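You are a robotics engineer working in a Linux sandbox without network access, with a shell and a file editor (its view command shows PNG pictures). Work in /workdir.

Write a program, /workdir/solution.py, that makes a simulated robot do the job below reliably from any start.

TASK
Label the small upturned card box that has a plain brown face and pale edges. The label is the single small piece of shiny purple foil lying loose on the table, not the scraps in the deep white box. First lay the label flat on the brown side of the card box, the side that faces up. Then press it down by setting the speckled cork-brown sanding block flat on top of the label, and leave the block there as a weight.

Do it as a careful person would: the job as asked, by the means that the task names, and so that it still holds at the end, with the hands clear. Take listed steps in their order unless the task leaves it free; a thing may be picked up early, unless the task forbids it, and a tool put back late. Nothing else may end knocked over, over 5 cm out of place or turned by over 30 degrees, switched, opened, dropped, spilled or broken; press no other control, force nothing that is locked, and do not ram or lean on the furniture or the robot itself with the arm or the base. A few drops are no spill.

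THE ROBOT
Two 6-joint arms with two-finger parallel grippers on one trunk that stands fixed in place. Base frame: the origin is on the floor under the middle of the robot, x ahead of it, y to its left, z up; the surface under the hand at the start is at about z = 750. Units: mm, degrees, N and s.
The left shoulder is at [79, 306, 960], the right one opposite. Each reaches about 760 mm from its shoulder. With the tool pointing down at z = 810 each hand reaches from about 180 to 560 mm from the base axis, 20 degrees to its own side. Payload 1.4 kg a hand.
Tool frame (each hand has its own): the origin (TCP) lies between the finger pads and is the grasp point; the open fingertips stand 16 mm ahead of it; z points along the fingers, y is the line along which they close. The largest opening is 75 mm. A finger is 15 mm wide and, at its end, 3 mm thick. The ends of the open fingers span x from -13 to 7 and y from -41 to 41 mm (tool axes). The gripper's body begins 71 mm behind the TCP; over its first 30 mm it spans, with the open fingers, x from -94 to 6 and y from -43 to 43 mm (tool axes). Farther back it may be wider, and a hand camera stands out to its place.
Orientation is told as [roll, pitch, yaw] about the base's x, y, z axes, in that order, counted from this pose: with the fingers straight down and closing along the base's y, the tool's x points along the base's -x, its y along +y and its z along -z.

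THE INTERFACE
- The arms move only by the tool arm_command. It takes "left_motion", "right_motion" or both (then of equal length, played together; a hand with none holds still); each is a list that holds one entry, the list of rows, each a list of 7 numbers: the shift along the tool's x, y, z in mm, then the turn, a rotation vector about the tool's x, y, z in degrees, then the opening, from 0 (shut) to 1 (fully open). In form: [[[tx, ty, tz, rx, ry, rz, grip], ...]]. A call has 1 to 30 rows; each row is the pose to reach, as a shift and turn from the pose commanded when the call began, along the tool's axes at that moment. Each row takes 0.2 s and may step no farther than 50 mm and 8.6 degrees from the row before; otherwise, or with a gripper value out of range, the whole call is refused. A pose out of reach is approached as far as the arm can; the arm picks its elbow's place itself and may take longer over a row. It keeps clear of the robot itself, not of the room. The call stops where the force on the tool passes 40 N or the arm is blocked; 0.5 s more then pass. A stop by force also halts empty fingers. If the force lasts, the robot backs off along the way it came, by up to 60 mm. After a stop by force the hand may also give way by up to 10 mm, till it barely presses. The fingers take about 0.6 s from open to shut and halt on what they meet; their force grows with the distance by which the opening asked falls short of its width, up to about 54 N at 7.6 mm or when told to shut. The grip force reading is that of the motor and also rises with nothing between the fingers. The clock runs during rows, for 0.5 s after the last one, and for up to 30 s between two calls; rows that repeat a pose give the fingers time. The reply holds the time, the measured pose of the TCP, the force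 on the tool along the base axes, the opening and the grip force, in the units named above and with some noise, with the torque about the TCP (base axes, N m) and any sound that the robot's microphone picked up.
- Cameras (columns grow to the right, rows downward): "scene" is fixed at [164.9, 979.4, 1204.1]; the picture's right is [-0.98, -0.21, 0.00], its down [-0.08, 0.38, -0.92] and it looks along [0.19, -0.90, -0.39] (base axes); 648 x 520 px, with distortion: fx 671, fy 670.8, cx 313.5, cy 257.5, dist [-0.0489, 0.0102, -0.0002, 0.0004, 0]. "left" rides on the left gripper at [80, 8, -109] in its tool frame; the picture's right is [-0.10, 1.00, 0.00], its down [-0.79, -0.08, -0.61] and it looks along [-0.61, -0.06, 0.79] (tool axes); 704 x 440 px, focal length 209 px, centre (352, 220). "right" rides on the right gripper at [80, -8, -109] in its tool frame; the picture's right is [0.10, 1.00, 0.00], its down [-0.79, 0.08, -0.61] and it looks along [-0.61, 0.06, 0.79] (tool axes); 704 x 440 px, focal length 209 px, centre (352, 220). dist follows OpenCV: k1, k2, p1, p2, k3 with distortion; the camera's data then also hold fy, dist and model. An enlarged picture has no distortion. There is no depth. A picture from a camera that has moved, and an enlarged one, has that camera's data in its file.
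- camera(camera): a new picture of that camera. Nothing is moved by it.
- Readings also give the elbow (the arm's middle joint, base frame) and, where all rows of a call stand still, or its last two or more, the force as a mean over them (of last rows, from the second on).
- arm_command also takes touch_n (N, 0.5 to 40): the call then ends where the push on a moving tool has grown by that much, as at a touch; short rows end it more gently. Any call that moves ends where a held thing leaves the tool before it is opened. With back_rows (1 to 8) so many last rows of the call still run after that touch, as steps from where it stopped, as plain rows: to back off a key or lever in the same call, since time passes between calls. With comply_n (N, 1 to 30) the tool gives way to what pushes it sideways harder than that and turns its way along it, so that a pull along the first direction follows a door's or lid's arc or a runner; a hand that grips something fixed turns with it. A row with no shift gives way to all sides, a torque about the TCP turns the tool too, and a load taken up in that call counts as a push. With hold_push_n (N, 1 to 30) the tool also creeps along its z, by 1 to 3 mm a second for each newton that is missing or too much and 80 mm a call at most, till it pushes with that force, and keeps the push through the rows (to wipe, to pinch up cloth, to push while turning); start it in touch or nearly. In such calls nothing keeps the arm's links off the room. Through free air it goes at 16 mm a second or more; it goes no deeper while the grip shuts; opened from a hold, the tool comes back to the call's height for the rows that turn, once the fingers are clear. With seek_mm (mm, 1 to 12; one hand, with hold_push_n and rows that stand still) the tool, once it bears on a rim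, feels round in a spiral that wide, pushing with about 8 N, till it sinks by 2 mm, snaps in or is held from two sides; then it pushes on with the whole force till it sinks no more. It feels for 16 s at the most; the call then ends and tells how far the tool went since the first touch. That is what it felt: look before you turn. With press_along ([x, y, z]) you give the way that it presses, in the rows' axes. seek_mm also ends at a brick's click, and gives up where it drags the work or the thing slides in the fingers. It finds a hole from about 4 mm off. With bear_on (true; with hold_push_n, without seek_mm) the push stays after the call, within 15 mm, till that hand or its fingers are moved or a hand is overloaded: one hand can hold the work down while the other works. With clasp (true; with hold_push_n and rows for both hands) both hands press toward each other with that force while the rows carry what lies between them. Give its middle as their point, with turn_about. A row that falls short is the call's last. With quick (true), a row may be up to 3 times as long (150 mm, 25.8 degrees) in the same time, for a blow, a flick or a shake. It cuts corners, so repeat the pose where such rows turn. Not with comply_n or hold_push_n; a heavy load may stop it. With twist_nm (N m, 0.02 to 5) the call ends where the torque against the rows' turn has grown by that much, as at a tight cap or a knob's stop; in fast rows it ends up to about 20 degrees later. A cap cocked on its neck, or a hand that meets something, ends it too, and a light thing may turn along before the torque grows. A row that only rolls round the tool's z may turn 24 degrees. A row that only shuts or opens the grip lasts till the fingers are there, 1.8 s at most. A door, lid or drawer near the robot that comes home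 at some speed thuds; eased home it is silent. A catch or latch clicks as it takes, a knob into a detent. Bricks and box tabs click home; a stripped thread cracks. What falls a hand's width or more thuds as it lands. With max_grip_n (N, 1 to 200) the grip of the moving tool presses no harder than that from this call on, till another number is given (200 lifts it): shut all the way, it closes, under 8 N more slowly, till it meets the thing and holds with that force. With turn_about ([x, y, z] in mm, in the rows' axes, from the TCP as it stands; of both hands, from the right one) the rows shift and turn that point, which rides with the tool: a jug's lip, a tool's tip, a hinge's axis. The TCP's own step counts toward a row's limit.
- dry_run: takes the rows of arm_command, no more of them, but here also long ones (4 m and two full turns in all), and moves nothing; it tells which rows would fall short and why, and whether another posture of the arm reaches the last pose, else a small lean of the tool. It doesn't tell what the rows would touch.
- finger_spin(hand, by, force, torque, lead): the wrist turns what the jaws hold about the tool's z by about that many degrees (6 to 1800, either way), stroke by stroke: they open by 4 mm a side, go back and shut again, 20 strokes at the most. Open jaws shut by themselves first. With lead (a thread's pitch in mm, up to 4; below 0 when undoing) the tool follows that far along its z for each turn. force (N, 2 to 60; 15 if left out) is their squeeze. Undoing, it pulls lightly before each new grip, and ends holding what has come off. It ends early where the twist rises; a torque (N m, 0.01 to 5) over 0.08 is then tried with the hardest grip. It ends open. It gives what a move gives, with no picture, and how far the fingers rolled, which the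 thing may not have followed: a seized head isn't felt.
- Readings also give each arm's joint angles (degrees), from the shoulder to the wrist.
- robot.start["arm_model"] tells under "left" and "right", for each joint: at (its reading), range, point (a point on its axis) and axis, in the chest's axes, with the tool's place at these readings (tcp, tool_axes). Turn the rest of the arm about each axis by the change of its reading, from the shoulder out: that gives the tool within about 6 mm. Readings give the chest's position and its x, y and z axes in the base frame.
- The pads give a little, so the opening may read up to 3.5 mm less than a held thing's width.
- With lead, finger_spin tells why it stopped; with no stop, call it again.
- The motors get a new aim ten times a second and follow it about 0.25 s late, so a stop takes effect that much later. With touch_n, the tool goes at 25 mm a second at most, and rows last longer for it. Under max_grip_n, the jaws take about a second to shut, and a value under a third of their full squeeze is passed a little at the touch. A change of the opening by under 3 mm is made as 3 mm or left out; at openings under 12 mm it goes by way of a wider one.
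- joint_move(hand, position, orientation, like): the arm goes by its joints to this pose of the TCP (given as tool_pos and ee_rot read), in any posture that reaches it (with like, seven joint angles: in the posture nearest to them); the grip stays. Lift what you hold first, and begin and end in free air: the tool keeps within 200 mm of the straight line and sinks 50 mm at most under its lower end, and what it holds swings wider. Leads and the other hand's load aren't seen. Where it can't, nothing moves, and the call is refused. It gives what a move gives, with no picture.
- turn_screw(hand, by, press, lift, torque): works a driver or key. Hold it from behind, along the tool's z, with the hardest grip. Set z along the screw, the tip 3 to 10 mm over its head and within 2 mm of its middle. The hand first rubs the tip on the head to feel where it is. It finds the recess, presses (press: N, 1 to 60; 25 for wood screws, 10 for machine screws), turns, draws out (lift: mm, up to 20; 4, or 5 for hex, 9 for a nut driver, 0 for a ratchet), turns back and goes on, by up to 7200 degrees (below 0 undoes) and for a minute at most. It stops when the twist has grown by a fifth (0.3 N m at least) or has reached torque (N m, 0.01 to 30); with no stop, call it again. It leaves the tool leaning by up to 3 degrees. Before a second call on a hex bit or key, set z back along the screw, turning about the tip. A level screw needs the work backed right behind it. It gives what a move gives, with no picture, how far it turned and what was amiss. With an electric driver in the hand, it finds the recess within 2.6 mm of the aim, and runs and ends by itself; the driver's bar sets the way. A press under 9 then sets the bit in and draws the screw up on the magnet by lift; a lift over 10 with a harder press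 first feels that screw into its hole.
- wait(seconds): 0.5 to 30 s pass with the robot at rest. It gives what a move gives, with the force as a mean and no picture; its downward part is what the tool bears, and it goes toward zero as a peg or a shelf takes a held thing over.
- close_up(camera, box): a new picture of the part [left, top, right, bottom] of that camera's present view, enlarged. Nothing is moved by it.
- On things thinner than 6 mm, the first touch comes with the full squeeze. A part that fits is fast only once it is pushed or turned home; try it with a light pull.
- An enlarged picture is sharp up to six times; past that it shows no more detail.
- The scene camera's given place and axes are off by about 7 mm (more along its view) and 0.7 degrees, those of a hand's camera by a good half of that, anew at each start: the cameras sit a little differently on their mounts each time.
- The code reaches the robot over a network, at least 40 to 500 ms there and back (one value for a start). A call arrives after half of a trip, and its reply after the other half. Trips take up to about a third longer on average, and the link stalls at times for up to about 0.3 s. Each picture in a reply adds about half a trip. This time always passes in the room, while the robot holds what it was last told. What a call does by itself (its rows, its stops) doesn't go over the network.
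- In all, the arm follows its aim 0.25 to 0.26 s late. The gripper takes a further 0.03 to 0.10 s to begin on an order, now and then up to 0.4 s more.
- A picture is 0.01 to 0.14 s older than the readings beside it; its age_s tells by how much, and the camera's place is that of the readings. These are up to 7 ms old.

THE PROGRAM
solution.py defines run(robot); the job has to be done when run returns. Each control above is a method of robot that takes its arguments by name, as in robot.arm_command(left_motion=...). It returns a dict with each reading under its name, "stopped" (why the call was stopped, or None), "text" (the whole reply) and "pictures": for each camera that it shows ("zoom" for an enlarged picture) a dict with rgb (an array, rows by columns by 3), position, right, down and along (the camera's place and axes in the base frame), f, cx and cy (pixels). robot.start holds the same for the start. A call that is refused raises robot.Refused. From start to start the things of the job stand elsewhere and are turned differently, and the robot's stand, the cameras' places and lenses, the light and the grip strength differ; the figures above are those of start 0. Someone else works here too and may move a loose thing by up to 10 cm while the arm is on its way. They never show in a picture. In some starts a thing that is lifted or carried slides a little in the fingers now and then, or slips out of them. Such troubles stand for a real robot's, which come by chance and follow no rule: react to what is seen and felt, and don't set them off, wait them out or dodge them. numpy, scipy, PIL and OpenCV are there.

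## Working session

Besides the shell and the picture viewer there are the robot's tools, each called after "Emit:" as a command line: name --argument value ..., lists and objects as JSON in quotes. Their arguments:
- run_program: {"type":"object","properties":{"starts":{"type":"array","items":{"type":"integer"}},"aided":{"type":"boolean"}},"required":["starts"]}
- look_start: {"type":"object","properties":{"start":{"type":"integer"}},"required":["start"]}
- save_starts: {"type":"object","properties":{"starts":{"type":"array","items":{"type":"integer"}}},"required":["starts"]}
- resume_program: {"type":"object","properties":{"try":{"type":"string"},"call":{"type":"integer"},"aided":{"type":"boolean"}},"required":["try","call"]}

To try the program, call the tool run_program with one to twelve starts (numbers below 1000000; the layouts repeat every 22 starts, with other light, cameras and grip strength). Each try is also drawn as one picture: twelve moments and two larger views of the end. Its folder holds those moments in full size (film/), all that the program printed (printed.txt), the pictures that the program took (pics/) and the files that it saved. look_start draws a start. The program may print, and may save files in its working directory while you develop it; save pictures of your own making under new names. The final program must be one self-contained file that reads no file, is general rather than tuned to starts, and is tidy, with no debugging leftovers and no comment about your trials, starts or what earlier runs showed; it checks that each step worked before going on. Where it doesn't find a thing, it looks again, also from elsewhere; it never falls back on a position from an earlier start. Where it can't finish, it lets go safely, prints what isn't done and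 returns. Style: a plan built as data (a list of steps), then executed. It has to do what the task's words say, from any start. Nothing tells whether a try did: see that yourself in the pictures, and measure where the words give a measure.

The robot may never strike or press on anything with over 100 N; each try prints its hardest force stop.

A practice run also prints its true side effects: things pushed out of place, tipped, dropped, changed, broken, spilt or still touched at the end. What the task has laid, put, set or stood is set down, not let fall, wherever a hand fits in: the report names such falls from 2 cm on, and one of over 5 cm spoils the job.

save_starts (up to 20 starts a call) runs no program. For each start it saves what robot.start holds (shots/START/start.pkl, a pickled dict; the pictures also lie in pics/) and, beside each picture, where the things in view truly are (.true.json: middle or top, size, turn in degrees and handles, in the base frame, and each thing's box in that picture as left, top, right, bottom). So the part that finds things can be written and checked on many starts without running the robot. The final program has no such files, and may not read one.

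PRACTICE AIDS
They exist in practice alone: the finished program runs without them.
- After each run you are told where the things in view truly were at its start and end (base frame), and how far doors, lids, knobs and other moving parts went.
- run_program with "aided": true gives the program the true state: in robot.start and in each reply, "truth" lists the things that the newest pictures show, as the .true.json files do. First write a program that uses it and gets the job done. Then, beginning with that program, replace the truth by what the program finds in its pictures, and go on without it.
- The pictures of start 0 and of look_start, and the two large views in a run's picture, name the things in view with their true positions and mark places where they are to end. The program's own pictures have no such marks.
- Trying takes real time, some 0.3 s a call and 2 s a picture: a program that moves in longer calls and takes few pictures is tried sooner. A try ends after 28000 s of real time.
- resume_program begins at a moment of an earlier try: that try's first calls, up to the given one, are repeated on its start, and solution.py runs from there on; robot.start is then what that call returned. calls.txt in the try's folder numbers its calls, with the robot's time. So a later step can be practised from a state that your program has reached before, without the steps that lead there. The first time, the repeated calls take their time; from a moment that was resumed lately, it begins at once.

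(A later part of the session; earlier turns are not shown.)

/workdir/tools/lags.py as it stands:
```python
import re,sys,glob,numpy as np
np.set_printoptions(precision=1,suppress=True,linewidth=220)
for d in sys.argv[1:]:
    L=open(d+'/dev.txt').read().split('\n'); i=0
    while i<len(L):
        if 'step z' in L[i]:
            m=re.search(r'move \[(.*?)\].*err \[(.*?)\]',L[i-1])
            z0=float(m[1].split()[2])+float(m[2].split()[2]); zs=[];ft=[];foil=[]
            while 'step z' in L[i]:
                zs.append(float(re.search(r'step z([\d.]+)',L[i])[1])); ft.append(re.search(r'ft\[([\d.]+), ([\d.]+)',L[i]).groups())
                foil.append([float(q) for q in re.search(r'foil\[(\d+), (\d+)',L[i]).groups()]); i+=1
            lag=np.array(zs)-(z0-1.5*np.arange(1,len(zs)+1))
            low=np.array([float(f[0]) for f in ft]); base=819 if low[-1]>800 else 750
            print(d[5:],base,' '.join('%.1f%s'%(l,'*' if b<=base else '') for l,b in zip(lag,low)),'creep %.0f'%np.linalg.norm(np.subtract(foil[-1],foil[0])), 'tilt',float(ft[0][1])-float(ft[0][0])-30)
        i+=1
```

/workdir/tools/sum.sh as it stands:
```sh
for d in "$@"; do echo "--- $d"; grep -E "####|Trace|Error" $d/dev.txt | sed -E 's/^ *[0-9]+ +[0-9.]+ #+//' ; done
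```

Emit:
run_program --starts '[40,41,42,43,45,46,52,57]' --aided true

```text
start 40: the program ran to its end; ended at 141 s after 68 calls; force stops 0; side effects: none; picture: runs/037_start40/film.png
truly, at the start (base frame, mm): offcut of foil middle [325.0, 205.0, 754.0], its own corners [[283.0, 211.0, 761.0], [306.0, 169.0, 754.0], [367.0, 200.0, 756.0], [342.0, 241.0, 760.0]], 100% lying open; upturned card box middle [379.0, 444.0, 784.0], turned -35.0 degrees; sanding block middle [382.0, 64.0, 765.0], turned 40.0 degrees; free end of the tape middle [283.0, -178.0, 828.0], slid to 0.0 (shut 0.0, open 45.0); tape roll middle [367.0, -176.0, 808.0], turned to 0.0 degrees (shut 0.0, open 360.0); wooden box middle [319.0, 630.0, 846.0], turned 159.0 degrees; red tape dispenser middle [355.0, -176.0, 798.0], turned -89.0 degrees; swivel lid middle [323.0, 646.0, 851.0], turned to -0.0 degrees (shut 0.0, open 135.0); swivel lid middle [256.0, 662.0, 810.0], turned to -0.0 degrees (shut 0.0, open 135.0); wooden box middle [257.0, 678.0, 809.0], turned 169.0 degrees; wooden box middle [360.0, 677.0, 823.0], turned -70.0 degrees; swivel lid middle [498.0, 343.0, 780.0], turned to 128.7 degrees (shut 0.0, open 135.0); swivel lid middle [447.0, 656.0, 866.0], turned to -0.0 degrees (shut 0.0, open 135.0); small patterned box middle [332.0, -247.0, 758.0], turned -92.0 degrees; wooden box middle [447.0, 656.0, 849.0], turned -157.0 degrees; swivel lid middle [258.0, 696.0, 809.0], turned to 0.0 degrees (shut 0.0, open 135.0)
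truly, at the end (base frame, mm): upturned card box middle [379.0, 444.0, 784.0], turned -35.0 degrees; sanding block middle [385.0, 441.0, 834.0], turned -132.0 degrees; red gift box lid middle [336.0, -366.0, 783.0], turned -93.0 degrees; free end of the tape middle [283.0, -178.0, 828.0], slid to 0.0 (shut 0.0, open 45.0); small patterned box middle [332.0, -247.0, 758.0], turned -92.0 degrees; tape roll middle [367.0, -176.0, 808.0], turned to 0.0 degrees (shut 0.0, open 360.0); offcut of foil middle [511.0, -316.0, 933.0], its own corners [[472.0, -277.0, 920.0], [499.0, -371.0, 932.0], [552.0, -355.0, 946.0], [526.0, -263.0, 927.0]], 100% lying open; ball of spoilt foil middle [499.0, -256.0, 910.0], turned 98.0 degrees; red tape dispenser middle [355.0, -176.0, 798.0], turned -89.0 degrees; offcut of foil middle [553.0, -385.0, 932.0], its own corners [[503.0, -369.0, 933.0], [519.0, -421.0, 938.0], [603.0, -399.0, 938.0], [587.0, -348.0, 932.0]], 100% lying open; ball of spoilt foil middle [548.0, -243.0, 910.0], turned 51.0 degrees; swivel lid middle [498.0, 343.0, 780.0], turned to 128.7 degrees (shut 0.0, open 135.0); wooden box middle [319.0, 630.0, 846.0], turned 159.0 degrees; wooden pot middle [440.0, 188.0, 758.0], turned -50.0 degrees; lattice lid middle [365.0, -568.0, 784.0], turned to -0.0 degrees (shut 0.0, open 100.0); wooden pot middle [498.0, 278.0, 761.0], turned -80.0 degrees
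truly, parts that move: free end of the tape slides from 0 (shut) to 45 (open) mm: 0 at the start, 0 to 0 on the way, 0 at the end; tape roll turns from 0 (shut) to 360 (open) degrees: 0 at the start, 0 to 0 on the way, 0 at the end; swivel lid turns from 0 (shut) to 135 (open) degrees: -0 at the start, -0 to -0 on the way, -0 at the end; swivel lid turns from 0 (shut) to 135 (open) degrees: -0 at the start, -0 to -0 on the way, -0 at the end; swivel lid turns from 0 (shut) to 135 (open) degrees: 128.7 at the start, 128.7 to 128.7 on the way, 128.7 at the end; swivel lid turns from 0 (shut) to 135 (open) degrees: -0 at the start, -0 to -0 on the way, -0 at the end; swivel lid turns from 0 (shut) to 135 (open) degrees: 0 at the start, 0 to 0 on the way, 0 at the end; swivel lid turns from 0 (shut) to 135 (open) degrees: -0 at the start, -0 to -0 on the way, -0 at the end
pick up the block: the sanding block has gone from under the hand
Done: the label lies on the box, under the sanding block.

start 41: the program ran to its end; ended at 152 s after 88 calls; force stops 0; side effects: none; picture: runs/037_start41/film.png
truly, at the start (base frame, mm): offcut of foil middle [375.0, 155.0, 754.0], its own corners [[333.0, 161.0, 761.0], [356.0, 119.0, 754.0], [417.0, 150.0, 756.0], [392.0, 191.0, 760.0]], 100% lying open; upturned card box middle [401.0, 424.0, 784.0], turned 161.0 degrees; sanding block middle [327.0, -25.0, 765.0], turned 159.0 degrees; free end of the tape middle [333.0, -228.0, 828.0], slid to 0.0 (shut 0.0, open 45.0); wooden box middle [369.0, 580.0, 846.0], turned 159.0 degrees; swivel lid middle [373.0, 596.0, 851.0], turned to -0.0 degrees (shut 0.0, open 135.0); swivel lid middle [548.0, 293.0, 780.0], turned to 128.7 degrees (shut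 0.0, open 135.0); tape roll middle [417.0, -226.0, 808.0], turned to 0.0 degrees (shut 0.0, open 360.0); wooden pot middle [490.0, 138.0, 758.0], turned -50.0 degrees; red tape dispenser middle [405.0, -226.0, 798.0], turned -89.0 degrees; swivel lid middle [306.0, 612.0, 810.0], turned to -0.0 degrees (shut 0.0, open 135.0); swivel lid middle [497.0, 606.0, 866.0], turned to -0.0 degrees (shut 0.0, open 135.0); wooden box middle [410.0, 627.0, 823.0], turned -70.0 degrees; wooden box middle [307.0, 628.0, 809.0], turned 169.0 degrees; wooden box middle [497.0, 606.0, 849.0], turned -157.0 degrees; wooden pot middle [548.0, 228.0, 761.0], turned -80.0 degrees
truly, at the end (base frame, mm): upturned card box middle [401.0, 424.0, 784.0], turned 161.0 degrees; sanding block middle [399.0, 415.0, 834.0], turned -103.0 degrees; free end of the tape middle [333.0, -228.0, 828.0], slid to 0.0 (shut 0.0, open 45.0); red gift box lid middle [386.0, -416.0, 783.0], turned -93.0 degrees; tape roll middle [417.0, -226.0, 808.0], turned to 0.0 degrees (shut 0.0, open 360.0); small patterned box middle [382.0, -297.0, 758.0], turned -92.0 degrees; red tape dispenser middle [405.0, -226.0, 798.0], turned -89.0 degrees; wooden box middle [369.0, 580.0, 846.0], turned 159.0 degrees; ball of spoilt foil middle [549.0, -306.0, 910.0], turned 98.0 degrees; ball of spoilt foil middle [547.0, -395.0, 911.0], turned -74.0 degrees; offcut of foil middle [561.0, -366.0, 933.0], its own corners [[522.0, -327.0, 920.0], [549.0, -421.0, 932.0], [602.0, -405.0, 946.0], [576.0, -313.0, 927.0]], 100% lying open; pressed wad of spoilt foil middle [547.0, -305.0, 871.0], turned 34.0 degrees; swivel lid middle [373.0, 596.0, 851.0], turned to -0.0 degrees (shut 0.0, open 135.0); ball of spoilt foil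 middle [570.0, -353.0, 911.0], turned -168.0 degrees; swivel lid middle [306.0, 612.0, 810.0], turned to -0.0 degrees (shut 0.0, open 135.0); pressed wad of spoilt foil middle [571.0, -349.0, 871.0], turned 96.0 degrees
truly, parts that move: free end of the tape slides from 0 (shut) to 45 (open) mm: 0 at the start, 0 to 0 on the way, 0 at the end; swivel lid turns from 0 (shut) to 135 (open) degrees: -0 at the start, -0 to -0 on the way, -0 at the end; swivel lid turns from 0 (shut) to 135 (open) degrees: 128.7 at the start, 128.7 to 128.7 on the way, 128.7 at the end; tape roll turns from 0 (shut) to 360 (open) degrees: 0 at the start, 0 to 0 on the way, 0 at the end; swivel lid turns from 0 (shut) to 135 (open) degrees: -0 at the start, -0 to -0 on the way, -0 at the end; swivel lid turns from 0 (shut) to 135 (open) degrees: -0 at the start, -0 to -0 on the way, -0 at the end; swivel lid turns from 0 (shut) to 135 (open) degrees: 0 at the start, 0 to 0 on the way, 0 at the end; swivel lid turns from 0 (shut) to 135 (open) degrees: -0 at the start, -0 to -0 on the way, -0 at the end
Done: the label lies on the box, under the sanding block.

start 42: the program ran to its end; ended at 410 s after 175 calls; force stops 0; side effects: none; picture: runs/037_start42/film.png
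truly, at the start (base frame, mm): offcut of foil middle [325.0, 305.0, 754.0], its own corners [[283.0, 311.0, 761.0], [306.0, 269.0, 754.0], [367.0, 300.0, 756.0], [342.0, 341.0, 760.0]], 100% lying open; upturned card box middle [306.0, 496.0, 784.0], turned 125.0 degrees; sanding block middle [352.0, 165.0, 765.0], turned -14.0 degrees; free end of the tape middle [283.0, -78.0, 828.0], slid to 0.0 (shut 0.0, open 45.0); tape roll middle [367.0, -76.0, 808.0], turned to 0.0 degrees (shut 0.0, open 360.0); red tape dispenser middle [355.0, -76.0, 798.0], turned -89.0 degrees; small patterned box middle [332.0, -147.0, 758.0], turned -92.0 degrees; ball of spoilt foil middle [499.0, -156.0, 910.0], turned 98.0 degrees; wooden pot middle [553.0, 23.0, 780.0], turned -95.0 degrees; wooden pot lid middle [549.0, -32.0, 782.0], turned -111.0 degrees; wooden pot lid middle [553.0, 58.0, 774.0], turned -87.0 degrees; wooden pot lid middle [549.0, -47.0, 785.0], turned -105.0 degrees; wooden pot middle [440.0, 288.0, 758.0], turned -50.0 degrees; wooden pot lid middle [559.0, -15.0, 776.0], turned -76.0 degrees; red gift box lid middle [336.0, -266.0, 783.0], turned -93.0 degrees; offcut of foil middle [512.0, -216.0, 933.0], its own corners [[472.0, -177.0, 920.0], [499.0, -271.0, 932.0], [552.0, -255.0, 946.0], [526.0, -163.0, 927.0]], 100% lying open
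truly, at the end (base frame, mm): upturned card box middle [307.0, 499.0, 784.0], turned 125.0 degrees; sanding block middle [307.0, 498.0, 834.0], turned 28.0 degrees; red gift box lid middle [336.0, -266.0, 783.0], turned -93.0 degrees; ball of spoilt foil middle [497.0, -245.0, 911.0], turned -74.0 degrees; lattice lid middle [365.0, -468.0, 784.0], turned to -0.0 degrees (shut 0.0, open 100.0); ball of spoilt foil middle [516.0, -293.0, 910.0], turned 67.0 degrees; offcut of foil middle [512.0, -216.0, 933.0], its own corners [[472.0, -177.0, 920.0], [499.0, -271.0, 932.0], [552.0, -255.0, 946.0], [526.0, -163.0, 927.0]], 100% lying open; lattice incense box middle [365.0, -468.0, 765.0], turned -5.0 degrees; ball of spoilt foil middle [546.0, -326.0, 905.0], turned -105.0 degrees; wooden pot middle [440.0, 288.0, 758.0], turned -50.0 degrees; offcut of foil middle [553.0, -285.0, 932.0], its own corners [[503.0, -269.0, 933.0], [519.0, -321.0, 938.0], [603.0, -299.0, 938.0], [587.0, -248.0, 932.0]], 100% lying open; free end of the tape middle [283.0, -78.0, 828.0], slid to 0.0 (shut 0.0, open 45.0); small patterned box middle [332.0, -147.0, 758.0], turned -92.0 degrees; ball of spoilt foil middle [549.0, -252.0, 910.0], turned -27.0 degrees; ball of spoilt foil middle [576.0, -293.0, 911.0], turned 114.0 degrees; tape roll middle [367.0, -76.0, 808.0], turned to 0.0 degrees (shut 0.0, open 360.0)
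truly, parts that move: free end of the tape slides from 0 (shut) to 45 (open) mm: 0 at the start, 0 to 0 on the way, 0 at the end; tape roll turns from 0 (shut) to 360 (open) degrees: 0 at the start, 0 to 0 on the way, 0 at the end; lattice lid turns from 0 (shut) to 100 (open) degrees: -0 at the start, -0 to -0 on the way, -0 at the end; swivel lid turns from 0 (shut) to 135 (open) degrees: 128.7 at the start, 128.7 to 128.7 on the way, 128.7 at the end; swivel lid turns from 0 (shut) to 135 (open) degrees: -0 at the start, -0 to -0 on the way, -0 at the end; swivel lid turns from 0 (shut) to 135 (open) degrees: -0 at the start, -0 to -0 on the way, -0 at the end; swivel lid turns from 0 (shut) to 135 (open) degrees: -0 at the start, -0 to -0 on the way, -0 at the end; swivel lid turns from 0 (shut) to 135 (open) degrees: 128.7 at the start, 128.7 to 128.7 on the way, 128.7 at the end
pick up the block: the sanding block has gone from under the hand
Done: the label lies on the box, under the sanding block.

start 43: the program ran to its end; ended at 291 s after 173 calls; force stops 0; side effects: sander is still touched; picture: runs/037_start43/film.png
truly, at the start (base frame, mm): offcut of foil middle [375.0, 155.0, 754.0], its own corners [[333.0, 161.0, 761.0], [356.0, 119.0, 754.0], [417.0, 150.0, 756.0], [392.0, 191.0, 760.0]], 100% lying open; upturned card box middle [429.0, 419.0, 784.0], turned 81.0 degrees; sanding block middle [446.0, 11.0, 765.0], turned 165.0 degrees; free end of the tape middle [333.0, -228.0, 828.0], slid to 0.0 (shut 0.0, open 45.0); tape roll middle [417.0, -226.0, 808.0], turned to 0.0 degrees (shut 0.0, open 360.0); red tape dispenser middle [405.0, -226.0, 798.0], turned -89.0 degrees; wooden pot middle [490.0, 138.0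, 758.0], turned -50.0 degrees; swivel lid middle [548.0, 293.0, 780.0], turned to 128.7 degrees (shut 0.0, open 135.0); wooden box middle [369.0, 580.0, 846.0], turned 159.0 degrees; wooden pot middle [548.0, 228.0, 761.0], turned -80.0 degrees; wooden box middle [550.0, 205.0, 763.0], turned -86.0 degrees; swivel lid middle [373.0, 596.0, 851.0], turned to -0.0 degrees (shut 0.0, open 135.0); small patterned box middle [382.0, -297.0, 758.0], turned -92.0 degrees; wooden pot lid middle [607.0, -38.0, 782.0], turned -108.0 degrees; wooden pot middle [599.0, -34.0, 762.0], turned 8.0 degrees; wooden pot middle [605.0, -59.0, 779.0], turned -115.0 degrees
truly, at the end (base frame, mm): offcut of foil middle [429.0, 422.0, 822.0], its own corners [[456.0, 399.0, 822.0], [452.0, 447.0, 822.0], [404.0, 447.0, 823.0], [400.0, 400.0, 827.0]], 77% lying open; upturned card box middle [430.0, 418.0, 784.0], turned 81.0 degrees; sanding block middle [467.0, -2.0, 877.0], turned 165.0 degrees; wooden pot lid middle [607.0, -38.0, 782.0], turned -108.0 degrees; wooden pot middle [599.0, -34.0, 762.0], turned 8.0 degrees; wooden pot middle [605.0, -59.0, 779.0], turned -115.0 degrees; wooden pot middle [490.0, 138.0, 758.0], turned -50.0 degrees; wooden pot lid middle [603.0, -92.0, 774.0], turned -87.0 degrees; free end of the tape middle [333.0, -228.0, 828.0], slid to 0.0 (shut 0.0, open 45.0); wooden pot middle [636.0, -50.0, 783.0], turned 123.0 degrees; wooden pot middle [602.0, -127.0, 780.0], turned -95.0 degrees; wooden pot lid middle [634.0, -77.0, 774.0], turned -86.0 degrees; wooden pot lid middle [633.0, -114.0, 776.0], turned -90.0 degrees; wooden pot lid middle [671.0, -40.0, 783.0], turned -85.0 degrees; wooden pot middle [669.0, -61.0, 779.0], turned -90.0 degrees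; wooden pot middle [645.0, -122.0, 784.0], turned -86.0 degrees
truly, parts that move: free end of the tape slides from 0 (shut) to 45 (open) mm: 0 at the start, 0 to 0 on the way, 0 at the end; tape roll turns from 0 (shut) to 360 (open) degrees: 0 at the start, 0 to 0 on the way, 0 at the end; swivel lid turns from 0 (shut) to 135 (open) degrees: 128.7 at the start, 128.7 to 128.7 on the way, 128.7 at the end; swivel lid turns from 0 (shut) to 135 (open) degrees: -0 at the start, -0 to -0 on the way, -0 at the end; swivel lid turns from 0 (shut) to 135 (open) degrees: -0 at the start, -0 to -0 on the way, -0 at the end; swivel lid turns from 0 (shut) to 135 (open) degrees: 128.7 at the start, 128.7 to 128.7 on the way, 128.7 at the end; swivel lid turns from 0 (shut) to 135 (open) degrees: -0 at the start, -0 to -0 on the way, -0 at the end; swivel lid turns from 0 (shut) to 135 (open) degrees: 0 at the start, 0 to 0 on the way, 0 at the end
set the block on the label: row 1 steps farther than a row can; nothing moved
set the block on the label: row 1 steps farther than a row can; nothing moved
set the block on the label: row 1 steps farther than a row can; nothing moved
set the block on the label: row 1 steps farther than a row can; nothing moved
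set the block on the label: row 1 steps farther than a row can; nothing moved
set the block on the label: row 1 steps farther than a row can; nothing moved
set the block on the label: row 1 steps farther than a row can; nothing moved
set the block on the label: row 1 steps farther than a row can; nothing moved
set the block on the label: row 1 steps farther than a row can; nothing moved
set the block on the label: row 1 steps farther than a row can; nothing moved
set the block on the label: row 1 steps farther than a row can; nothing moved
set the block on the label: row 1 steps farther than a row can; nothing moved
set the block on the label: row 1 steps farther than a row can; nothing moved
put down what is held: row 1 steps farther than a row can; nothing moved
take the hand clear: row 1 steps farther than a row can; nothing moved
Not done: set the block on the label; take the hands clear

start 45: the program ran to its end; ended at 535 s after 374 calls; force stops 0; side effects: none; picture: runs/037_start45/film.png
truly, at the start (base frame, mm): offcut of foil middle [325.0, -45.0, 754.0], its own corners [[283.0, -39.0, 761.0], [306.0, -81.0, 754.0], [367.0, -50.0, 756.0], [342.0, -9.0, 760.0]], 100% lying open; upturned card box middle [336.0, 166.0, 784.0], turned 174.0 degrees; sanding block middle [395.0, -168.0, 765.0], turned 115.0 degrees; swivel lid middle [497.0, 93.0, 780.0], turned to 128.7 degrees (shut 0.0, open 135.0); wooden pot middle [498.0, 28.0, 761.0], turned -80.0 degrees; wooden box middle [500.0, 5.0, 763.0], turned -86.0 degrees; wooden pot middle [440.0, -62.0, 758.0], turned -50.0 degrees; wooden box middle [319.0, 380.0, 846.0], turned 159.0 degrees; swivel lid middle [323.0, 396.0, 851.0], turned to -0.0 degrees (shut 0.0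, open 135.0); free end of the tape middle [283.0, -428.0, 828.0], slid to 0.0 (shut 0.0, open 45.0); tape roll middle [367.0, -426.0, 808.0], turned to 0.0 degrees (shut 0.0, open 360.0); swivel lid middle [447.0, 406.0, 866.0], turned to -0.0 degrees (shut 0.0, open 135.0); wooden box middle [447.0, 406.0, 849.0], turned -157.0 degrees; wooden box middle [360.0, 427.0, 823.0], turned -70.0 degrees; red tape dispenser middle [355.0, -426.0, 798.0], turned -89.0 degrees; wooden pot lid middle [557.0, -238.0, 782.0], turned -108.0 degrees
truly, at the end (base frame, mm): offcut of foil middle [326.0, 165.0, 822.0], its own corners [[295.0, 158.0, 821.0], [331.0, 131.0, 819.0], [359.0, 175.0, 825.0], [319.0, 201.0, 820.0]], 79% lying open; upturned card box middle [323.0, 169.0, 784.0], turned 175.0 degrees; sanding block middle [395.0, -168.0, 765.0], turned 115.0 degrees; free end of the tape middle [283.0, -428.0, 828.0], slid to 0.0 (shut 0.0, open 45.0); swivel lid middle [447.0, 406.0, 866.0], turned to -0.0 degrees (shut 0.0, open 135.0); tape roll middle [367.0, -426.0, 808.0], turned to 0.0 degrees (shut 0.0, open 360.0); wooden box middle [447.0, 406.0, 849.0], turned -157.0 degrees; red tape dispenser middle [355.0, -426.0, 798.0], turned -89.0 degrees; small patterned box middle [332.0, -497.0, 758.0], turned -92.0 degrees; swivel lid middle [539.0, 433.0, 833.0], turned to -0.0 degrees (shut 0.0, open 135.0); swivel lid middle [534.0, 510.0, 851.0], turned to 0.0 degrees (shut 0.0, open 135.0); wooden box middle [529.0, 508.0, 835.0], turned -138.0 degrees; offcut of foil middle [511.0, -566.0, 933.0], its own corners [[472.0, -527.0, 920.0], [499.0, -621.0, 932.0], [552.0, -605.0, 946.0], [526.0, -513.0, 927.0]], 100% lying open; red gift box lid middle [336.0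, -616.0, 783.0], turned -93.0 degrees; ball of spoilt foil middle [497.0, -595.0, 911.0], turned -74.0 degrees; wooden pot lid middle [553.0, -292.0, 774.0], turned -87.0 degrees
truly, parts that move: swivel lid turns from 0 (shut) to 135 (open) degrees: 128.7 at the start, 128.7 to 128.7 on the way, 128.7 at the end; swivel lid turns from 0 (shut) to 135 (open) degrees: -0 at the start, -0 to -0 on the way, -0 at the end; free end of the tape slides from 0 (shut) to 45 (open) mm: 0 at the start, 0 to 0 on the way, 0 at the end; tape roll turns from 0 (shut) to 360 (open) degrees: 0 at the start, 0 to 0 on the way, 0 at the end; swivel lid turns from 0 (shut) to 135 (open) degrees: -0 at the start, -0 to -0 on the way, -0 at the end; swivel lid turns from 0 (shut) to 135 (open) degrees: 0 at the start, 0 to 0 on the way, 0 at the end; swivel lid turns from 0 (shut) to 135 (open) degrees: 128.7 at the start, 128.7 to 128.7 on the way, 128.7 at the end; swivel lid turns from 0 (shut) to 135 (open) degrees: -0 at the start, -0 to -0 on the way, -0 at the end
smooth the label out: the left arm was stopped: left hand out of reach, approached as far as the arm can
smooth the label out: the hand does not come to rest over the label
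smooth the label out: the hand does not come to rest over the label
smooth the label out: the hand does not come to rest over the label
smooth the label out: the hand does not come to rest over the label
smooth the label out: the hand does not come to rest over the label
smooth the label out: the hand does not come to rest over the label
smooth the label out: the hand does not come to rest over the label
smooth the label out: the hand does not come to rest over the label
smooth the label out: the hand does not come to rest over the label
smooth the label out: the hand does not come to rest over the label
smooth the label out: the hand does not come to rest over the label
smooth the label out: the hand does not come to rest over the label
Not done: smooth the label out; bring the block within reach; pick up the block; set the block on the label; take the hands clear

start 46: the program ran to its end; ended at 337 s after 164 calls; force stops 0; side effects: none; picture: runs/037_start46/film.png
truly, at the start (base frame, mm): offcut of foil middle [375.0, 155.0, 754.0], its own corners [[333.0, 161.0, 761.0], [356.0, 119.0, 754.0], [417.0, 150.0, 756.0], [392.0, 191.0, 760.0]], 100% lying open; upturned card box middle [433.0, 331.0, 784.0], turned 101.0 degrees; sanding block middle [450.0, -41.0, 765.0], turned -135.0 degrees; free end of the tape middle [333.0, -228.0, 828.0], slid to 0.0 (shut 0.0, open 45.0); tape roll middle [417.0, -226.0, 808.0], turned to 0.0 degrees (shut 0.0, open 360.0); red tape dispenser middle [405.0, -226.0, 798.0], turned -89.0 degrees; wooden box middle [369.0, 580.0, 846.0], turned 159.0 degrees; swivel lid middle [373.0, 596.0, 851.0], turned to -0.0 degrees (shut 0.0, open 135.0); swivel lid middle [548.0, 293.0, 780.0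], turned to 128.7 degrees (shut 0.0, open 135.0); swivel lid middle [306.0, 612.0, 810.0], turned to -0.0 degrees (shut 0.0, open 135.0); wooden pot middle [490.0, 138.0, 758.0], turned -50.0 degrees; small patterned box middle [382.0, -297.0, 758.0], turned -92.0 degrees; wooden pot middle [548.0, 228.0, 761.0], turned -80.0 degrees; wooden box middle [307.0, 628.0, 809.0], turned 169.0 degrees; swivel lid middle [497.0, 606.0, 866.0], turned to -0.0 degrees (shut 0.0, open 135.0); wooden box middle [550.0, 205.0, 763.0], turned -86.0 degrees
truly, at the end (base frame, mm): upturned card box middle [434.0, 332.0, 784.0], turned 101.0 degrees; sanding block middle [430.0, 334.0, 834.0], turned 2.0 degrees; free end of the tape middle [333.0, -228.0, 828.0], slid to 0.0 (shut 0.0, open 45.0); red gift box lid middle [386.0, -416.0, 783.0], turned -93.0 degrees; tape roll middle [417.0, -226.0, 808.0], turned to 0.0 degrees (shut 0.0, open 360.0); small patterned box middle [382.0, -297.0, 758.0], turned -92.0 degrees; red tape dispenser middle [405.0, -226.0, 798.0], turned -89.0 degrees; ball of spoilt foil middle [549.0, -306.0, 910.0], turned 98.0 degrees; wooden box middle [369.0, 580.0, 846.0], turned 159.0 degrees; swivel lid middle [373.0, 596.0, 851.0], turned to -0.0 degrees (shut 0.0, open 135.0); swivel lid middle [306.0, 612.0, 810.0], turned to -0.0 degrees (shut 0.0, open 135.0); wooden box middle [307.0, 628.0, 809.0], turned 169.0 degrees; swivel lid middle [308.0, 646.0, 809.0], turned to 0.0 degrees (shut 0.0, open 135.0); swivel lid middle [548.0, 293.0, 780.0], turned to 128.7 degrees (shut 0.0, open 135.0); wooden box middle [410.0, 627.0, 823.0], turned -70.0 degrees; wooden box middle [309.0, 662.0, 809.0], turned 173.0 degrees
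truly, parts that move: free end of the tape slides from 0 (shut) to 45 (open) mm: 0 at the start, 0 to 0 on the way, 0 at the end; tape roll turns from 0 (shut) to 360 (open) degrees: 0 at the start, 0 to 0 on the way, 0 at the end; swivel lid turns from 0 (shut) to 135 (open) degrees: -0 at the start, -0 to -0 on the way, -0 at the end; swivel lid turns from 0 (shut) to 135 (open) degrees: 128.7 at the start, 128.7 to 128.7 on the way, 128.7 at the end; swivel lid turns from 0 (shut) to 135 (open) degrees: -0 at the start, -0 to -0 on the way, -0 at the end; swivel lid turns from 0 (shut) to 135 (open) degrees: -0 at the start, -0 to -0 on the way, -0 at the end; swivel lid turns from 0 (shut) to 135 (open) degrees: 128.7 at the start, 128.7 to 128.7 on the way, 128.7 at the end; swivel lid turns from 0 (shut) to 135 (open) degrees: 0 at the start, 0 to 0 on the way, 0 at the end
Done: the label lies on the box, under the sanding block.

start 52: the program ran to its end; ended at 394 s after 205 calls; force stops 0; side effects: none; picture: runs/037_start52/film.png
truly, at the start (base frame, mm): offcut of foil middle [425.0, 205.0, 754.0], its own corners [[383.0, 211.0, 761.0], [406.0, 169.0, 754.0], [467.0, 200.0, 756.0], [442.0, 241.0, 760.0]], 100% lying open; upturned card box middle [437.0, 332.0, 784.0], turned -3.0 degrees; sanding block middle [432.0, 104.0, 765.0], turned 85.0 degrees; free end of the tape middle [383.0, -178.0, 828.0], slid to 0.0 (shut 0.0, open 45.0); tape roll middle [467.0, -176.0, 808.0], turned to 0.0 degrees (shut 0.0, open 360.0); red tape dispenser middle [455.0, -176.0, 798.0], turned -89.0 degrees; small patterned box middle [432.0, -247.0, 758.0], turned -92.0 degrees; wooden pot middle [540.0, 188.0, 758.0], turned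 -50.0 degrees; swivel lid middle [598.0, 343.0, 780.0], turned to 128.7 degrees (shut 0.0, open 135.0); wooden box middle [419.0, 630.0, 846.0], turned 159.0 degrees; wooden pot middle [598.0, 278.0, 761.0], turned -80.0 degrees; wooden box middle [600.0, 255.0, 763.0], turned -86.0 degrees; swivel lid middle [423.0, 646.0, 851.0], turned to -0.0 degrees (shut 0.0, open 135.0); ball of spoilt foil middle [599.0, -256.0, 910.0], turned 98.0 degrees; swivel lid middle [356.0, 662.0, 810.0], turned to -0.0 degrees (shut 0.0, open 135.0); red gift box lid middle [436.0, -366.0, 783.0], turned -93.0 degrees
truly, at the end (base frame, mm): upturned card box middle [438.0, 333.0, 784.0], turned -3.0 degrees; sanding block middle [433.0, 323.0, 834.0], turned 87.0 degrees; free end of the tape middle [383.0, -178.0, 828.0], slid to 0.0 (shut 0.0, open 45.0); red gift box lid middle [436.0, -366.0, 783.0], turned -93.0 degrees; red gift box middle [436.0, -366.0, 770.0], turned -93.0 degrees; small patterned box middle [432.0, -247.0, 758.0], turned -92.0 degrees; tape roll middle [467.0, -176.0, 808.0], turned to 0.0 degrees (shut 0.0, open 360.0); red tape dispenser middle [455.0, -176.0, 798.0], turned -89.0 degrees; offcut of foil middle [611.0, -316.0, 933.0], its own corners [[572.0, -277.0, 920.0], [599.0, -371.0, 932.0], [652.0, -355.0, 946.0], [626.0, -263.0, 927.0]], 100% lying open; lattice lid middle [465.0, -569.0, 784.0], turned to -0.0 degrees (shut 0.0, open 100.0); lattice incense box middle [465.0, -568.0, 765.0], turned -5.0 degrees; ball of spoilt foil middle [649.0, -352.0, 910.0], turned -27.0 degrees; wooden pot middle [540.0, 188.0, 758.0], turned -50.0 degrees; offcut of foil middle [653.0, -385.0, 932.0], its own corners [[603.0, -369.0, 933.0], [619.0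, -421.0, 938.0], [703.0, -399.0, 938.0], [687.0, -348.0, 932.0]], 100% lying open; swivel lid middle [598.0, 343.0, 780.0], turned to 128.7 degrees (shut 0.0, open 135.0); wooden pot middle [598.0, 278.0, 761.0], turned -80.0 degrees
truly, parts that move: free end of the tape slides from 0 (shut) to 45 (open) mm: 0 at the start, 0 to 0 on the way, 0 at the end; tape roll turns from 0 (shut) to 360 (open) degrees: 0 at the start, 0 to 0 on the way, 0 at the end; swivel lid turns from 0 (shut) to 135 (open) degrees: 128.7 at the start, 128.7 to 128.7 on the way, 128.7 at the end; swivel lid turns from 0 (shut) to 135 (open) degrees: -0 at the start, -0 to -0 on the way, -0 at the end; swivel lid turns from 0 (shut) to 135 (open) degrees: -0 at the start, -0 to -0 on the way, -0 at the end; lattice lid turns from 0 (shut) to 100 (open) degrees: -0 at the start, -0 to -0 on the way, -0 at the end; swivel lid turns from 0 (shut) to 135 (open) degrees: -0 at the start, -0 to -0 on the way, -0 at the end; swivel lid turns from 0 (shut) to 135 (open) degrees: 128.7 at the start, 128.7 to 128.7 on the way, 128.7 at the end
pick up the label: the fingertips slid over the label
pick up the label: the fingertips slid over the label
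pick up the label: the fingertips slid over the label
Done: the label lies on the box, under the sanding block.

start 57: the program ran to its end; ended at 164 s after 76 calls; force stops 0; side effects: none; picture: runs/037_start57/film.png
truly, at the start (base frame, mm): offcut of foil middle [275.0, 55.0, 754.0], its own corners [[233.0, 61.0, 761.0], [256.0, 19.0, 754.0], [317.0, 50.0, 756.0], [292.0, 91.0, 760.0]], 100% lying open; upturned card box middle [259.0, 253.0, 784.0], turned -83.0 degrees; sanding block middle [325.0, -83.0, 765.0], turned 34.0 degrees; swivel lid middle [447.0, 193.0, 780.0], turned to 128.7 degrees (shut 0.0, open 135.0); wooden pot middle [448.0, 128.0, 761.0], turned -80.0 degrees; wooden pot middle [390.0, 38.0, 758.0], turned -50.0 degrees; wooden box middle [450.0, 105.0, 763.0], turned -86.0 degrees; free end of the tape middle [233.0, -328.0, 828.0], slid to 0.0 (shut 0.0, open 45.0); wooden box middle [269.0, 480.0, 846.0], turned 159.0 degrees; tape roll middle [317.0, -326.0, 808.0], turned to 0.0 degrees (shut 0.0, open 360.0); wooden pot lid middle [507.0, -138.0, 782.0], turned -108.0 degrees; swivel lid middle [273.0, 496.0, 851.0], turned to -0.0 degrees (shut 0.0, open 135.0); swivel lid middle [397.0, 506.0, 866.0], turned to -0.0 degrees (shut 0.0, open 135.0); wooden pot middle [505.0, -159.0, 779.0], turned -115.0 degrees; red tape dispenser middle [305.0, -326.0, 798.0], turned -89.0 degrees; wooden box middle [397.0, 506.0, 849.0], turned -157.0 degrees
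truly, at the end (base frame, mm): upturned card box middle [259.0, 253.0, 784.0], turned -83.0 degrees; sanding block middle [263.0, 254.0, 834.0], turned 179.0 degrees; free end of the tape middle [233.0, -328.0, 828.0], slid to 0.0 (shut 0.0, open 45.0); tape roll middle [317.0, -326.0, 808.0], turned to 0.0 degrees (shut 0.0, open 360.0); wooden box middle [269.0, 480.0, 846.0], turned 159.0 degrees; swivel lid middle [273.0, 496.0, 851.0], turned to -0.0 degrees (shut 0.0, open 135.0); ball of spoilt foil middle [449.0, -406.0, 910.0], turned 98.0 degrees; red tape dispenser middle [305.0, -326.0, 798.0], turned -89.0 degrees; small patterned box middle [282.0, -397.0, 758.0], turned -92.0 degrees; swivel lid middle [397.0, 506.0, 866.0], turned to -0.0 degrees (shut 0.0, open 135.0); wooden box middle [310.0, 527.0, 823.0], turned -70.0 degrees; swivel lid middle [206.0, 512.0, 810.0], turned to -0.0 degrees (shut 0.0, open 135.0); wooden box middle [397.0, 506.0, 849.0], turned -157.0 degrees; wooden box middle [207.0, 528.0, 809.0], turned 169.0 degrees; red gift box lid middle [286.0, -516.0, 783.0], turned -93.0 degrees; swivel lid middle [240.0, 571.0, 827.0], turned to -0.0 degrees (shut 0.0, open 135.0)
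truly, parts that move: swivel lid turns from 0 (shut) to 135 (open) degrees: 128.7 at the start, 128.7 to 128.7 on the way, 128.7 at the end; free end of the tape slides from 0 (shut) to 45 (open) mm: 0 at the start, 0 to 0 on the way, 0 at the end; tape roll turns from 0 (shut) to 360 (open) degrees: 0 at the start, 0 to 0 on the way, 0 at the end; swivel lid turns from 0 (shut) to 135 (open) degrees: -0 at the start, -0 to -0 on the way, -0 at the end; swivel lid turns from 0 (shut) to 135 (open) degrees: -0 at the start, -0 to -0 on the way, -0 at the end; swivel lid turns from 0 (shut) to 135 (open) degrees: 128.7 at the start, 128.7 to 128.7 on the way, 128.7 at the end; swivel lid turns from 0 (shut) to 135 (open) degrees: -0 at the start, -0 to -0 on the way, -0 at the end; swivel lid turns from 0 (shut) to 135 (open) degrees: -0 at the start, -0 to -0 on the way, -0 at the end
pick up the label: the fingertips slid over the label
Done: the label lies on the box, under the sanding block.
```

```bash
cd /workdir && sh tools/sum.sh runs/037_start* | grep -vE "^ (lay|set|smoo) |withdrawn sand" | sed -E 's/ z\[[^]]*\]//; s/ ft\[750.0, 819.0\]//' | cut -c1-170 | uniq; python3 tools/lags.py runs/037_*
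```

```text
--- runs/037_start40
 pick foil[328, 209, 866] L50/42 W43/27 y35 o0.65 
   withdrawn foil[383, 441, 823] L64/58 W44/33 y55 o0.92
!!!!! pick up the block Setback('the sanding block has gone from under the hand') foil[383, 441, 823] L64/58 W44/33 y55 o0.92
 pick foil[383, 441, 823] L64/58 W44/33 y55 o0.92 
 END t141 foil[387, 440, 819] L67/60 W49/42 y63 o1.00 card[379.0, 444.0, 784.0] y-35.0 sand[385.0, 441.0, 834.0] y-132.0 ft[819.0, 849.0]
--- runs/037_start41
 pick foil[375, 160, 866] L48/45 W48/36 y27 o0.70 
   withdrawn foil[402, 421, 823] L52/55 W45/40 y77 o0.85
   withdrawn foil[405, 415, 822] L53/59 W46/48 y80 o0.87
   withdrawn foil[397, 415, 822] L60/59 W49/48 y73 o0.94
 pick foil[397, 415, 822] L60/59 W49/48 y73 o0.94 
 END t152 foil[397, 415, 819] L66/62 W49/49 y76 o1.00 card[401.0, 424.0, 784.0] y161.0 sand[399.0, 415.0, 834.0] y-103.0 ft[819.0, 849.0]
--- runs/037_start42
 pick foil[326, 310, 864] L44/41 W39/35 y20 o0.67 
   withdrawn foil[312, 498, 823] L47/49 W39/36 y28 o0.72
   withdrawn foil[308, 493, 822] L50/51 W40/47 y33 o0.79
   withdrawn foil[298, 501, 821] L54/49 W42/48 y30 o0.83
   withdrawn foil[304, 499, 822] L51/59 W46/49 y35 o0.88
   withdrawn foil[298, 503, 821] L53/59 W47/49 y33 o0.93
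   withdrawn foil[302, 499, 821] L52/61 W46/49 y27 o0.92
   withdrawn foil[306, 508, 822] L62/63 W47/48 y28 o1.00
!!!!! pick up the block Setback('the sanding block has gone from under the hand') foil[306, 508, 822] L62/63 W47/48 y28 o1.00
 pick foil[306, 508, 822] L62/63 W47/48 y28 o1.00 
 END t409 foil[306, 508, 819] L63/63 W48/50 y28 o1.00 card[307.0, 499.0, 784.0] y125.0 sand[307.0, 498.0, 834.0] y28.0 ft[819.0, 849.0]
--- runs/037_start43
 pick foil[375, 155, 866] L47/39 W48/41 y26 o0.70 
   withdrawn foil[430, 427, 823] L54/44 W47/43 y167 o0.77
   withdrawn foil[433, 433, 825] L52/48 W36/33 y171 o0.66
   withdrawn foil[421, 422, 823] L53/48 W49/34 y167 o0.78
   withdrawn foil[439, 426, 823] L54/48 W48/34 y167 o0.80
   withdrawn foil[423, 420, 822] L55/47 W48/42 y177 o0.81
   withdrawn foil[443, 427, 822] L55/47 W48/40 y175 o0.77
   withdrawn foil[429, 422, 822] L56/48 W48/47 y179 o0.77
 pick foil[429, 422, 822] L56/48 W48/47 y179 o0.77 
!!!!! set the block on the label Refused('row 1 steps farther than a row can; nothing moved') foil[429, 422, 822] L56/48 W48/47 y179 o0.77
 END t280 foil[429, 422, 822] L56/48 W48/47 y179 o0.77 card[430.0, 418.0, 784.0] y81.0 sand[467.0, -2.0, 877.0] y165.0 ft[852.0, 902.0]
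--- runs/037_start45
 pick foil[325, -46, 867] L42/45 W44/44 y27 o0.67 
   withdrawn foil[338, 155, 823] L46/47 W42/43 y86 o0.71
   withdrawn foil[341, 164, 823] L48/53 W43/46 y80 o0.74
   withdrawn foil[338, 173, 822] L48/52 W45/48 y76 o0.78
   withdrawn foil[339, 160, 822] L49/53 W43/49 y77 o0.78
   withdrawn foil[339, 168, 822] L49/52 W44/48 y73 o0.77
   withdrawn foil[339, 155, 822] L48/53 W44/48 y70 o0.79
!!!!! smooth the label out Setback('the left arm was stopped: left hand out of reach, approached as far as the arm can') foil[336, 156, 822] L47/52 W45/48 y69 o0.81
!!!!! smooth the label out Setback('the hand does not come to rest over the label') foil[335, 166, 822] L48/53 W45/48 y67 o0.80
!!!!! smooth the label out Setback('the hand does not come to rest over the label') foil[334, 165, 822] L48/53 W44/48 y68 o0.79
!!!!! smooth the label out Setback('the hand does not come to rest over the label') foil[333, 164, 822] L48/53 W44/48 y67 o0.80
!!!!! smooth the label out Setback('the hand does not come to rest over the label') foil[331, 163, 822] L49/52 W45/48 y65 o0.78
!!!!! smooth the label out Setback('the hand does not come to rest over the label') foil[329, 163, 822] L49/53 W45/48 y65 o0.80
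!!!!! smooth the label out Setback('the hand does not come to rest over the label') foil[328, 162, 822] L49/53 W44/48 y64 o0.81
!!!!! smooth the label out Setback('the hand does not come to rest over the label') foil[327, 162, 822] L48/52 W45/48 y63 o0.78
!!!!! smooth the label out Setback('the hand does not come to rest over the label') foil[327, 163, 822] L49/53 W45/48 y62 o0.80
!!!!! smooth the label out Setback('the hand does not come to rest over the label') foil[326, 163, 822] L49/52 W44/48 y60 o0.79
!!!!! smooth the label out Setback('the hand does not come to rest over the label') foil[327, 164, 822] L49/53 W45/48 y60 o0.80
!!!!! smooth the label out Setback('the hand does not come to rest over the label') foil[326, 165, 822] L49/52 W45/48 y59 o0.79
 END t535 foil[326, 165, 822] L49/52 W45/48 y59 o0.79 card[323.0, 169.0, 784.0] y175.0 sand[395.0, -168.0, 765.0] y115.0 ft[750.0, 780.0]
--- runs/037_start46
 pick foil[371, 158, 864] L37/39 W43/42 y17 o0.60 
   withdrawn foil[443, 327, 824] L44/49 W45/40 y4 o0.72
   withdrawn foil[434, 322, 822] L49/53 W46/46 y1 o0.76
   withdrawn foil[429, 329, 822] L50/53 W46/48 y0 o0.80
   withdrawn foil[424, 326, 822] L50/53 W47/48 y-2 o0.78
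   withdrawn foil[424, 334, 822] L50/53 W47/48 y-5 o0.83
   withdrawn foil[431, 331, 822] L48/58 W47/48 y-6 o0.88
   withdrawn foil[432, 337, 821] L52/57 W46/48 y0 o0.89
 pick foil[432, 337, 821] L52/57 W46/48 y0 o0.89 
 END t337 foil[432, 335, 819] L63/50 W48/48 y-2 o0.90 card[434.0, 332.0, 784.0] y101.0 sand[430.0, 334.0, 834.0] y2.0 ft[819.0, 849.0]
--- runs/037_start52
!!!!! pick up the label Setback('the fingertips slid over the label') foil[433, 210, 752] L66/65 W48/48 y29 o1.00
!!!!! pick up the label Setback('the fingertips slid over the label') foil[437, 213, 752] L65/66 W48/48 y29 o1.00
!!!!! pick up the label Setback('the fingertips slid over the label') foil[439, 215, 754] L49/63 W41/47 y28 o0.97
 pick foil[435, 215, 864] L39/43 W38/31 y22 o0.58 
   withdrawn foil[437, 322, 824] L38/42 W36/31 y81 o0.58
   withdrawn foil[442, 321, 823] L38/47 W46/32 y83 o0.65
   withdrawn foil[426, 329, 822] L49/58 W42/33 y85 o0.78
   withdrawn foil[432, 322, 822] L49/58 W44/34 y85 o0.82
   withdrawn foil[430, 322, 821] L43/59 W48/37 y77 o0.80
   withdrawn foil[441, 321, 821] L43/59 W47/37 y77 o0.84
   withdrawn foil[438, 317, 821] L44/58 W48/36 y74 o0.87
   withdrawn foil[437, 324, 820] L43/58 W48/37 y78 o0.83
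 pick foil[437, 324, 820] L43/58 W48/37 y78 o0.83 
 END t394 foil[436, 324, 819] L44/59 W48/37 y78 o0.84 card[438.0, 333.0, 784.0] y-3.0 sand[433.0, 323.0, 834.0] y87.0 ft[819.0, 849.0]
--- runs/037_start57
!!!!! pick up the label Setback('the fingertips slid over the label') foil[284, 61, 754] L64/54 W44/48 y25 o0.95
 pick foil[290, 62, 863] L49/48 W46/47 y20 o0.78 
   withdrawn foil[261, 252, 822] L57/56 W46/46 y0 o0.87
 pick foil[261, 252, 822] L57/56 W46/46 y0 o0.87 
 END t164 foil[262, 252, 819] L64/59 W47/50 y-0 o0.98 card[259.0, 253.0, 784.0] y-83.0 sand[263.0, 254.0, 834.0] y179.0 ft[819.0, 849.0]
037_start40 819 0.6 0.9 0.9 1.2 0.9* 1.9* 3.2* creep 0 tilt 7.0
037_start41 819 0.8 1.8 creep 0 tilt 2.0
037_start42 819 0.2 0.4 0.2 0.3 0.2 0.4 0.5 0.8* 2.0* creep 0 tilt 3.0
037_start46 819 -0.4 -0.3 -1.2 -1.3 -1.0 -0.5* 0.9* creep 0 tilt 23.0
037_start52 819 0.4 0.2 0.4 0.4 0.5 0.3 0.6 0.3* 1.5* creep 0 tilt 6.0
037_start57 819 0.4 0.5 0.2 0.6 0.2 0.4 0.5 0.8* 1.9* creep 0 tilt 4.0
```

```bash
cd /workdir && awk '/===== bring the block/,0' runs/037_start43/dev.txt | head -32 | cut -c1-200; echo; grep -B12 -A22 -m1 "out of reach" runs/037_start45/dev.txt | cut -c1-200
```

```text
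105 178.3 ####   withdrawn foil[339, 155, 822] L48/53 W44/48 y70 z[4, 3, 6, 0] o0.79
106 179.6 l move [ 359.4  152.4  895. ] y-20 p0 v36 err [-1.  -0.3 -2.7] dy-0.3 F [-2.2  1.  -0.8] w74.6 
107 179.6 l LOOK  card[ 0.6 -6.5 -2.1] sand[ -3.9 -23.2  -1.3] labe[-0.  -4.9 -5.4]^ len51 o0.70 | b [-1.5  0.   0.6] sd [ 0.4  0.4  1.2] tw-1.4 m [-1.9 -2.7  1.2] 18 
108 181.3 l move [ 361.   138.2  895. ] y-28 p0 v36 err [-0.1 -1.2 -0.7] dy0.2 F [-4.2  1.6 -1. ] w74.6 
109 181.3 l LOOK  card[ 0.5 -7.  -2.1] sand[ -4.  -24.1  -1.2] labe[ 0.  -5.8 -2.7]^ len51 o0.70 | b [-1.6 -0.2  0.5] sd [ 0.4  0.4  1.2] tw-1.4 m [-1.9 -2.7  1.2] 19 
110 183.0 l move [ 339.   149.2  864. ] y-22 p0 v36 err [ 1.6 -1.2 -1.4] dy0.1 F [ 3.6 -3.4  0.6] w74.6 
111 184.3 l move [ 339.   149.2  840. ] y-22 p0 v22 err [-0.4  0.7 -0.9] dy-0.1 F [-0.6 -1.   1.4] w74.6 
112 184.3 l LOOK  card[-0.3 -5.9 -1.7] sand[ -1.9 -23.1  -1.1] labe[-1.2 -4.6 -1. ]^ len50 o0.68 | b [-1.4  0.1 -0.5] sd [ 0.4  0.4  1.2] tw-1.4 m [-1.9 -2.7  1.2] 20 
113 186.0 l grip 22.320510864257812 w 22.3 F 0.3 [ 337.4  151.2  836.2] foil[339, 155, 822] L48/53 W44/48 y70 z[4, 3, 6, 0] o0.79 sand[395.0, -168.0, 765.0] y115.0 ft[750.0, 780.0]
114 188.5 l move [ 325.2  155.2  815. ] y-21 p0 v5 err [ 2.2 -2.   5.2] dy-0.2 F [ 3.4 -0.8  2.3] w22.3 
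115 190.4 l move [ 323.2  164.8  810. ] y-21 p0 v5 err [ 5.1 -9.2  9.1] dy-0.0 F [ 2.5 -4.   9.9] w22.1 
116 192.3 l move [ 323.2  164.8  807.5] y-21 p0 v5 err [ 5.1 -8.8 11.4] dy0.1 F [-0.1 -2.7 11.1] w22.1 
117 193.8 ####!!!!! smooth the label out Setback('the left arm was stopped: left hand out of reach, approached as far as the arm can') foil[336, 156, 822] L47/52 W45/48 y69 z[1, 0, 7, 0] o0.81
118 195.3 l move [ 327.4  155.6  864. ] y-21 p0 v22 err [ -7.3   9.1 -17.8] dy0.0 F [-2.7  2.8 -1.7] w46.3 
119 196.6 l grip 75.0 w 74.9 F -2.0 [ 321.2  165.3  846.7] foil[337, 167, 822] L48/52 W45/48 y70 z[3, 0, 6, 1] o0.81 sand[395.0, -168.0, 765.0] y115.0 ft[750.0, 780.0]
119 196.6 ===== smooth the label out
120 198.2 l move [ 321.2  165.3  864. ] y-21 p0 v22 err [ -6.2   9.4 -15.1] dy0.0 F [ 1.7 -0.9 -0.2] w74.9 
121 199.8 l move [ 359.8  138.6  895. ] y-28 p0 v36 err [ -6.5   9.6 -17.5] dy-0.0 F [-4.4  4.1 -0.7] w74.9 
122 199.8 l LOOK  card[ 0.1 -6.9 -2.1] sand[ -3.9 -24.5  -0.9] labe[-0.3 -5.3 -4. ]^ len50 o0.72 | b [-1.4 -0.1  0. ] sd [ 0.4  0.4  1.2] tw-1.4 m [-1.9 -2.7  1.2] 21 
123 201.5 l move [ 336.7  161.7  864. ] y-24 p0 v36 err [ -5.1  10.4 -16.2] dy-0.0 F [ 3.7 -3.3 -0.1] w74.9 
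124 202.8 l move [ 336.7  161.7  840. ] y-25 p0 v22 err [ -4.8   8.5 -17.6] dy-0.1 F [-2.5  2.3  0.8] w74.9 
125 204.5 l move [ 336.7  161.7  840. ] y-25 p0 v10 err [ -8.6   8.3 -18.7] dy-0.2 F [-2.7  2.3 -0.2] w74.9 
126 206.2 l move [ 336.7  161.7  840. ] y-25 p0 v10 err [ -7.8   8.9 -19.7] dy-0.2 F [-5.2  3.7  0.6] w74.9 
127 206.2 l LOOK  card[-1.3 -5.4 -1.7] sand[ -5.1 -20.8  -1.6] labe[-2.  -3.4 -2. ]^ len51 o0.72 | b [-1.5  0.2 -1.1] sd [ 0.4  0.4  1.2] tw-1.4 m [-1.9 -2.7  1.2] 21 
128 208.0 l move [ 334.   162.6  840. ] y-24 p0 v22 err [ -6.3   9.9 -16.9] dy-0.1 F [ 0.  -0.1 -2.1] w74.9 
129 209.7 l move [ 334.   162.6  840. ] y-24 p0 v10 err [ -7.4  10.2 -18.8] dy0.0 F [-2.6  2.3  0.4] w74.9 
130 211.4 l move [ 334.   162.6  840. ] y-24 p0 v10 err [ -6.7  10.8 -19.4] dy-0.0 F [-1.6  2.  -1.6] w74.9 
131 211.4 l LOOK  card[-1.9 -6.1 -1.8] sand[ -6.3 -19.9  -1.6] labe[-2.5 -4.1 -2.7]^ len51 o0.74 | b [-1.5  0.3 -1.2] sd [ 0.4  0.4  1.2] tw-1.4 m [-1.9 -2.7  1.2] 21 
132 213.2 l move [ 333.5  161.9  840. ] y-24 p0 v22 err [ -6.2  11.  -16.1] dy0.4 F [ 1.4 -0.2 -1.8] w74.9 
133 214.9 l move [ 333.5  161.9  840. ] y-24 p0 v10 err [ -7.4  10.  -17.9] dy0.1 F [-3.3  2.6 -0.2] w74.9 
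134 216.6 l move [ 333.5  161.9  840. ] y-24 p0 v10 err [ -7.3   9.9 -20.3] dy0.1 F [-2.3  2.1 -0.3] w74.9 
135 216.6 l LOOK  card[-1.1 -6.5 -1.8] sand[ -6.3 -19.7  -1.7] labe[-1.8 -4.7 -3. ]^ len50 o0.72 | b [-1.4  0.3 -1.2] sd [ 0.4  0.4  1.2] tw-1.4 m [-1.9 -2.7  1.2] 22 
136 218.5 l move [ 333.2  161.3  840. ] y-24 p0 v22 err [ -8.3  10.8 -17. ] dy0.2 F [ 0.3  0.2 -2.5] w74.9 
137 220.2 l move [ 333.2  161.3  840. ] y-24 p0 v10 err [ -7.7   9.9 -18.9] dy0.2 F [-2.8  2.6  0.4] w74.9 
138 221.8 l move [ 333.2  161.3  840. ] y-24 p0 v10 err [ -7.2   9.  -19.5] dy0.2 F [-2.   1.8 -0.2] w74.9 
```

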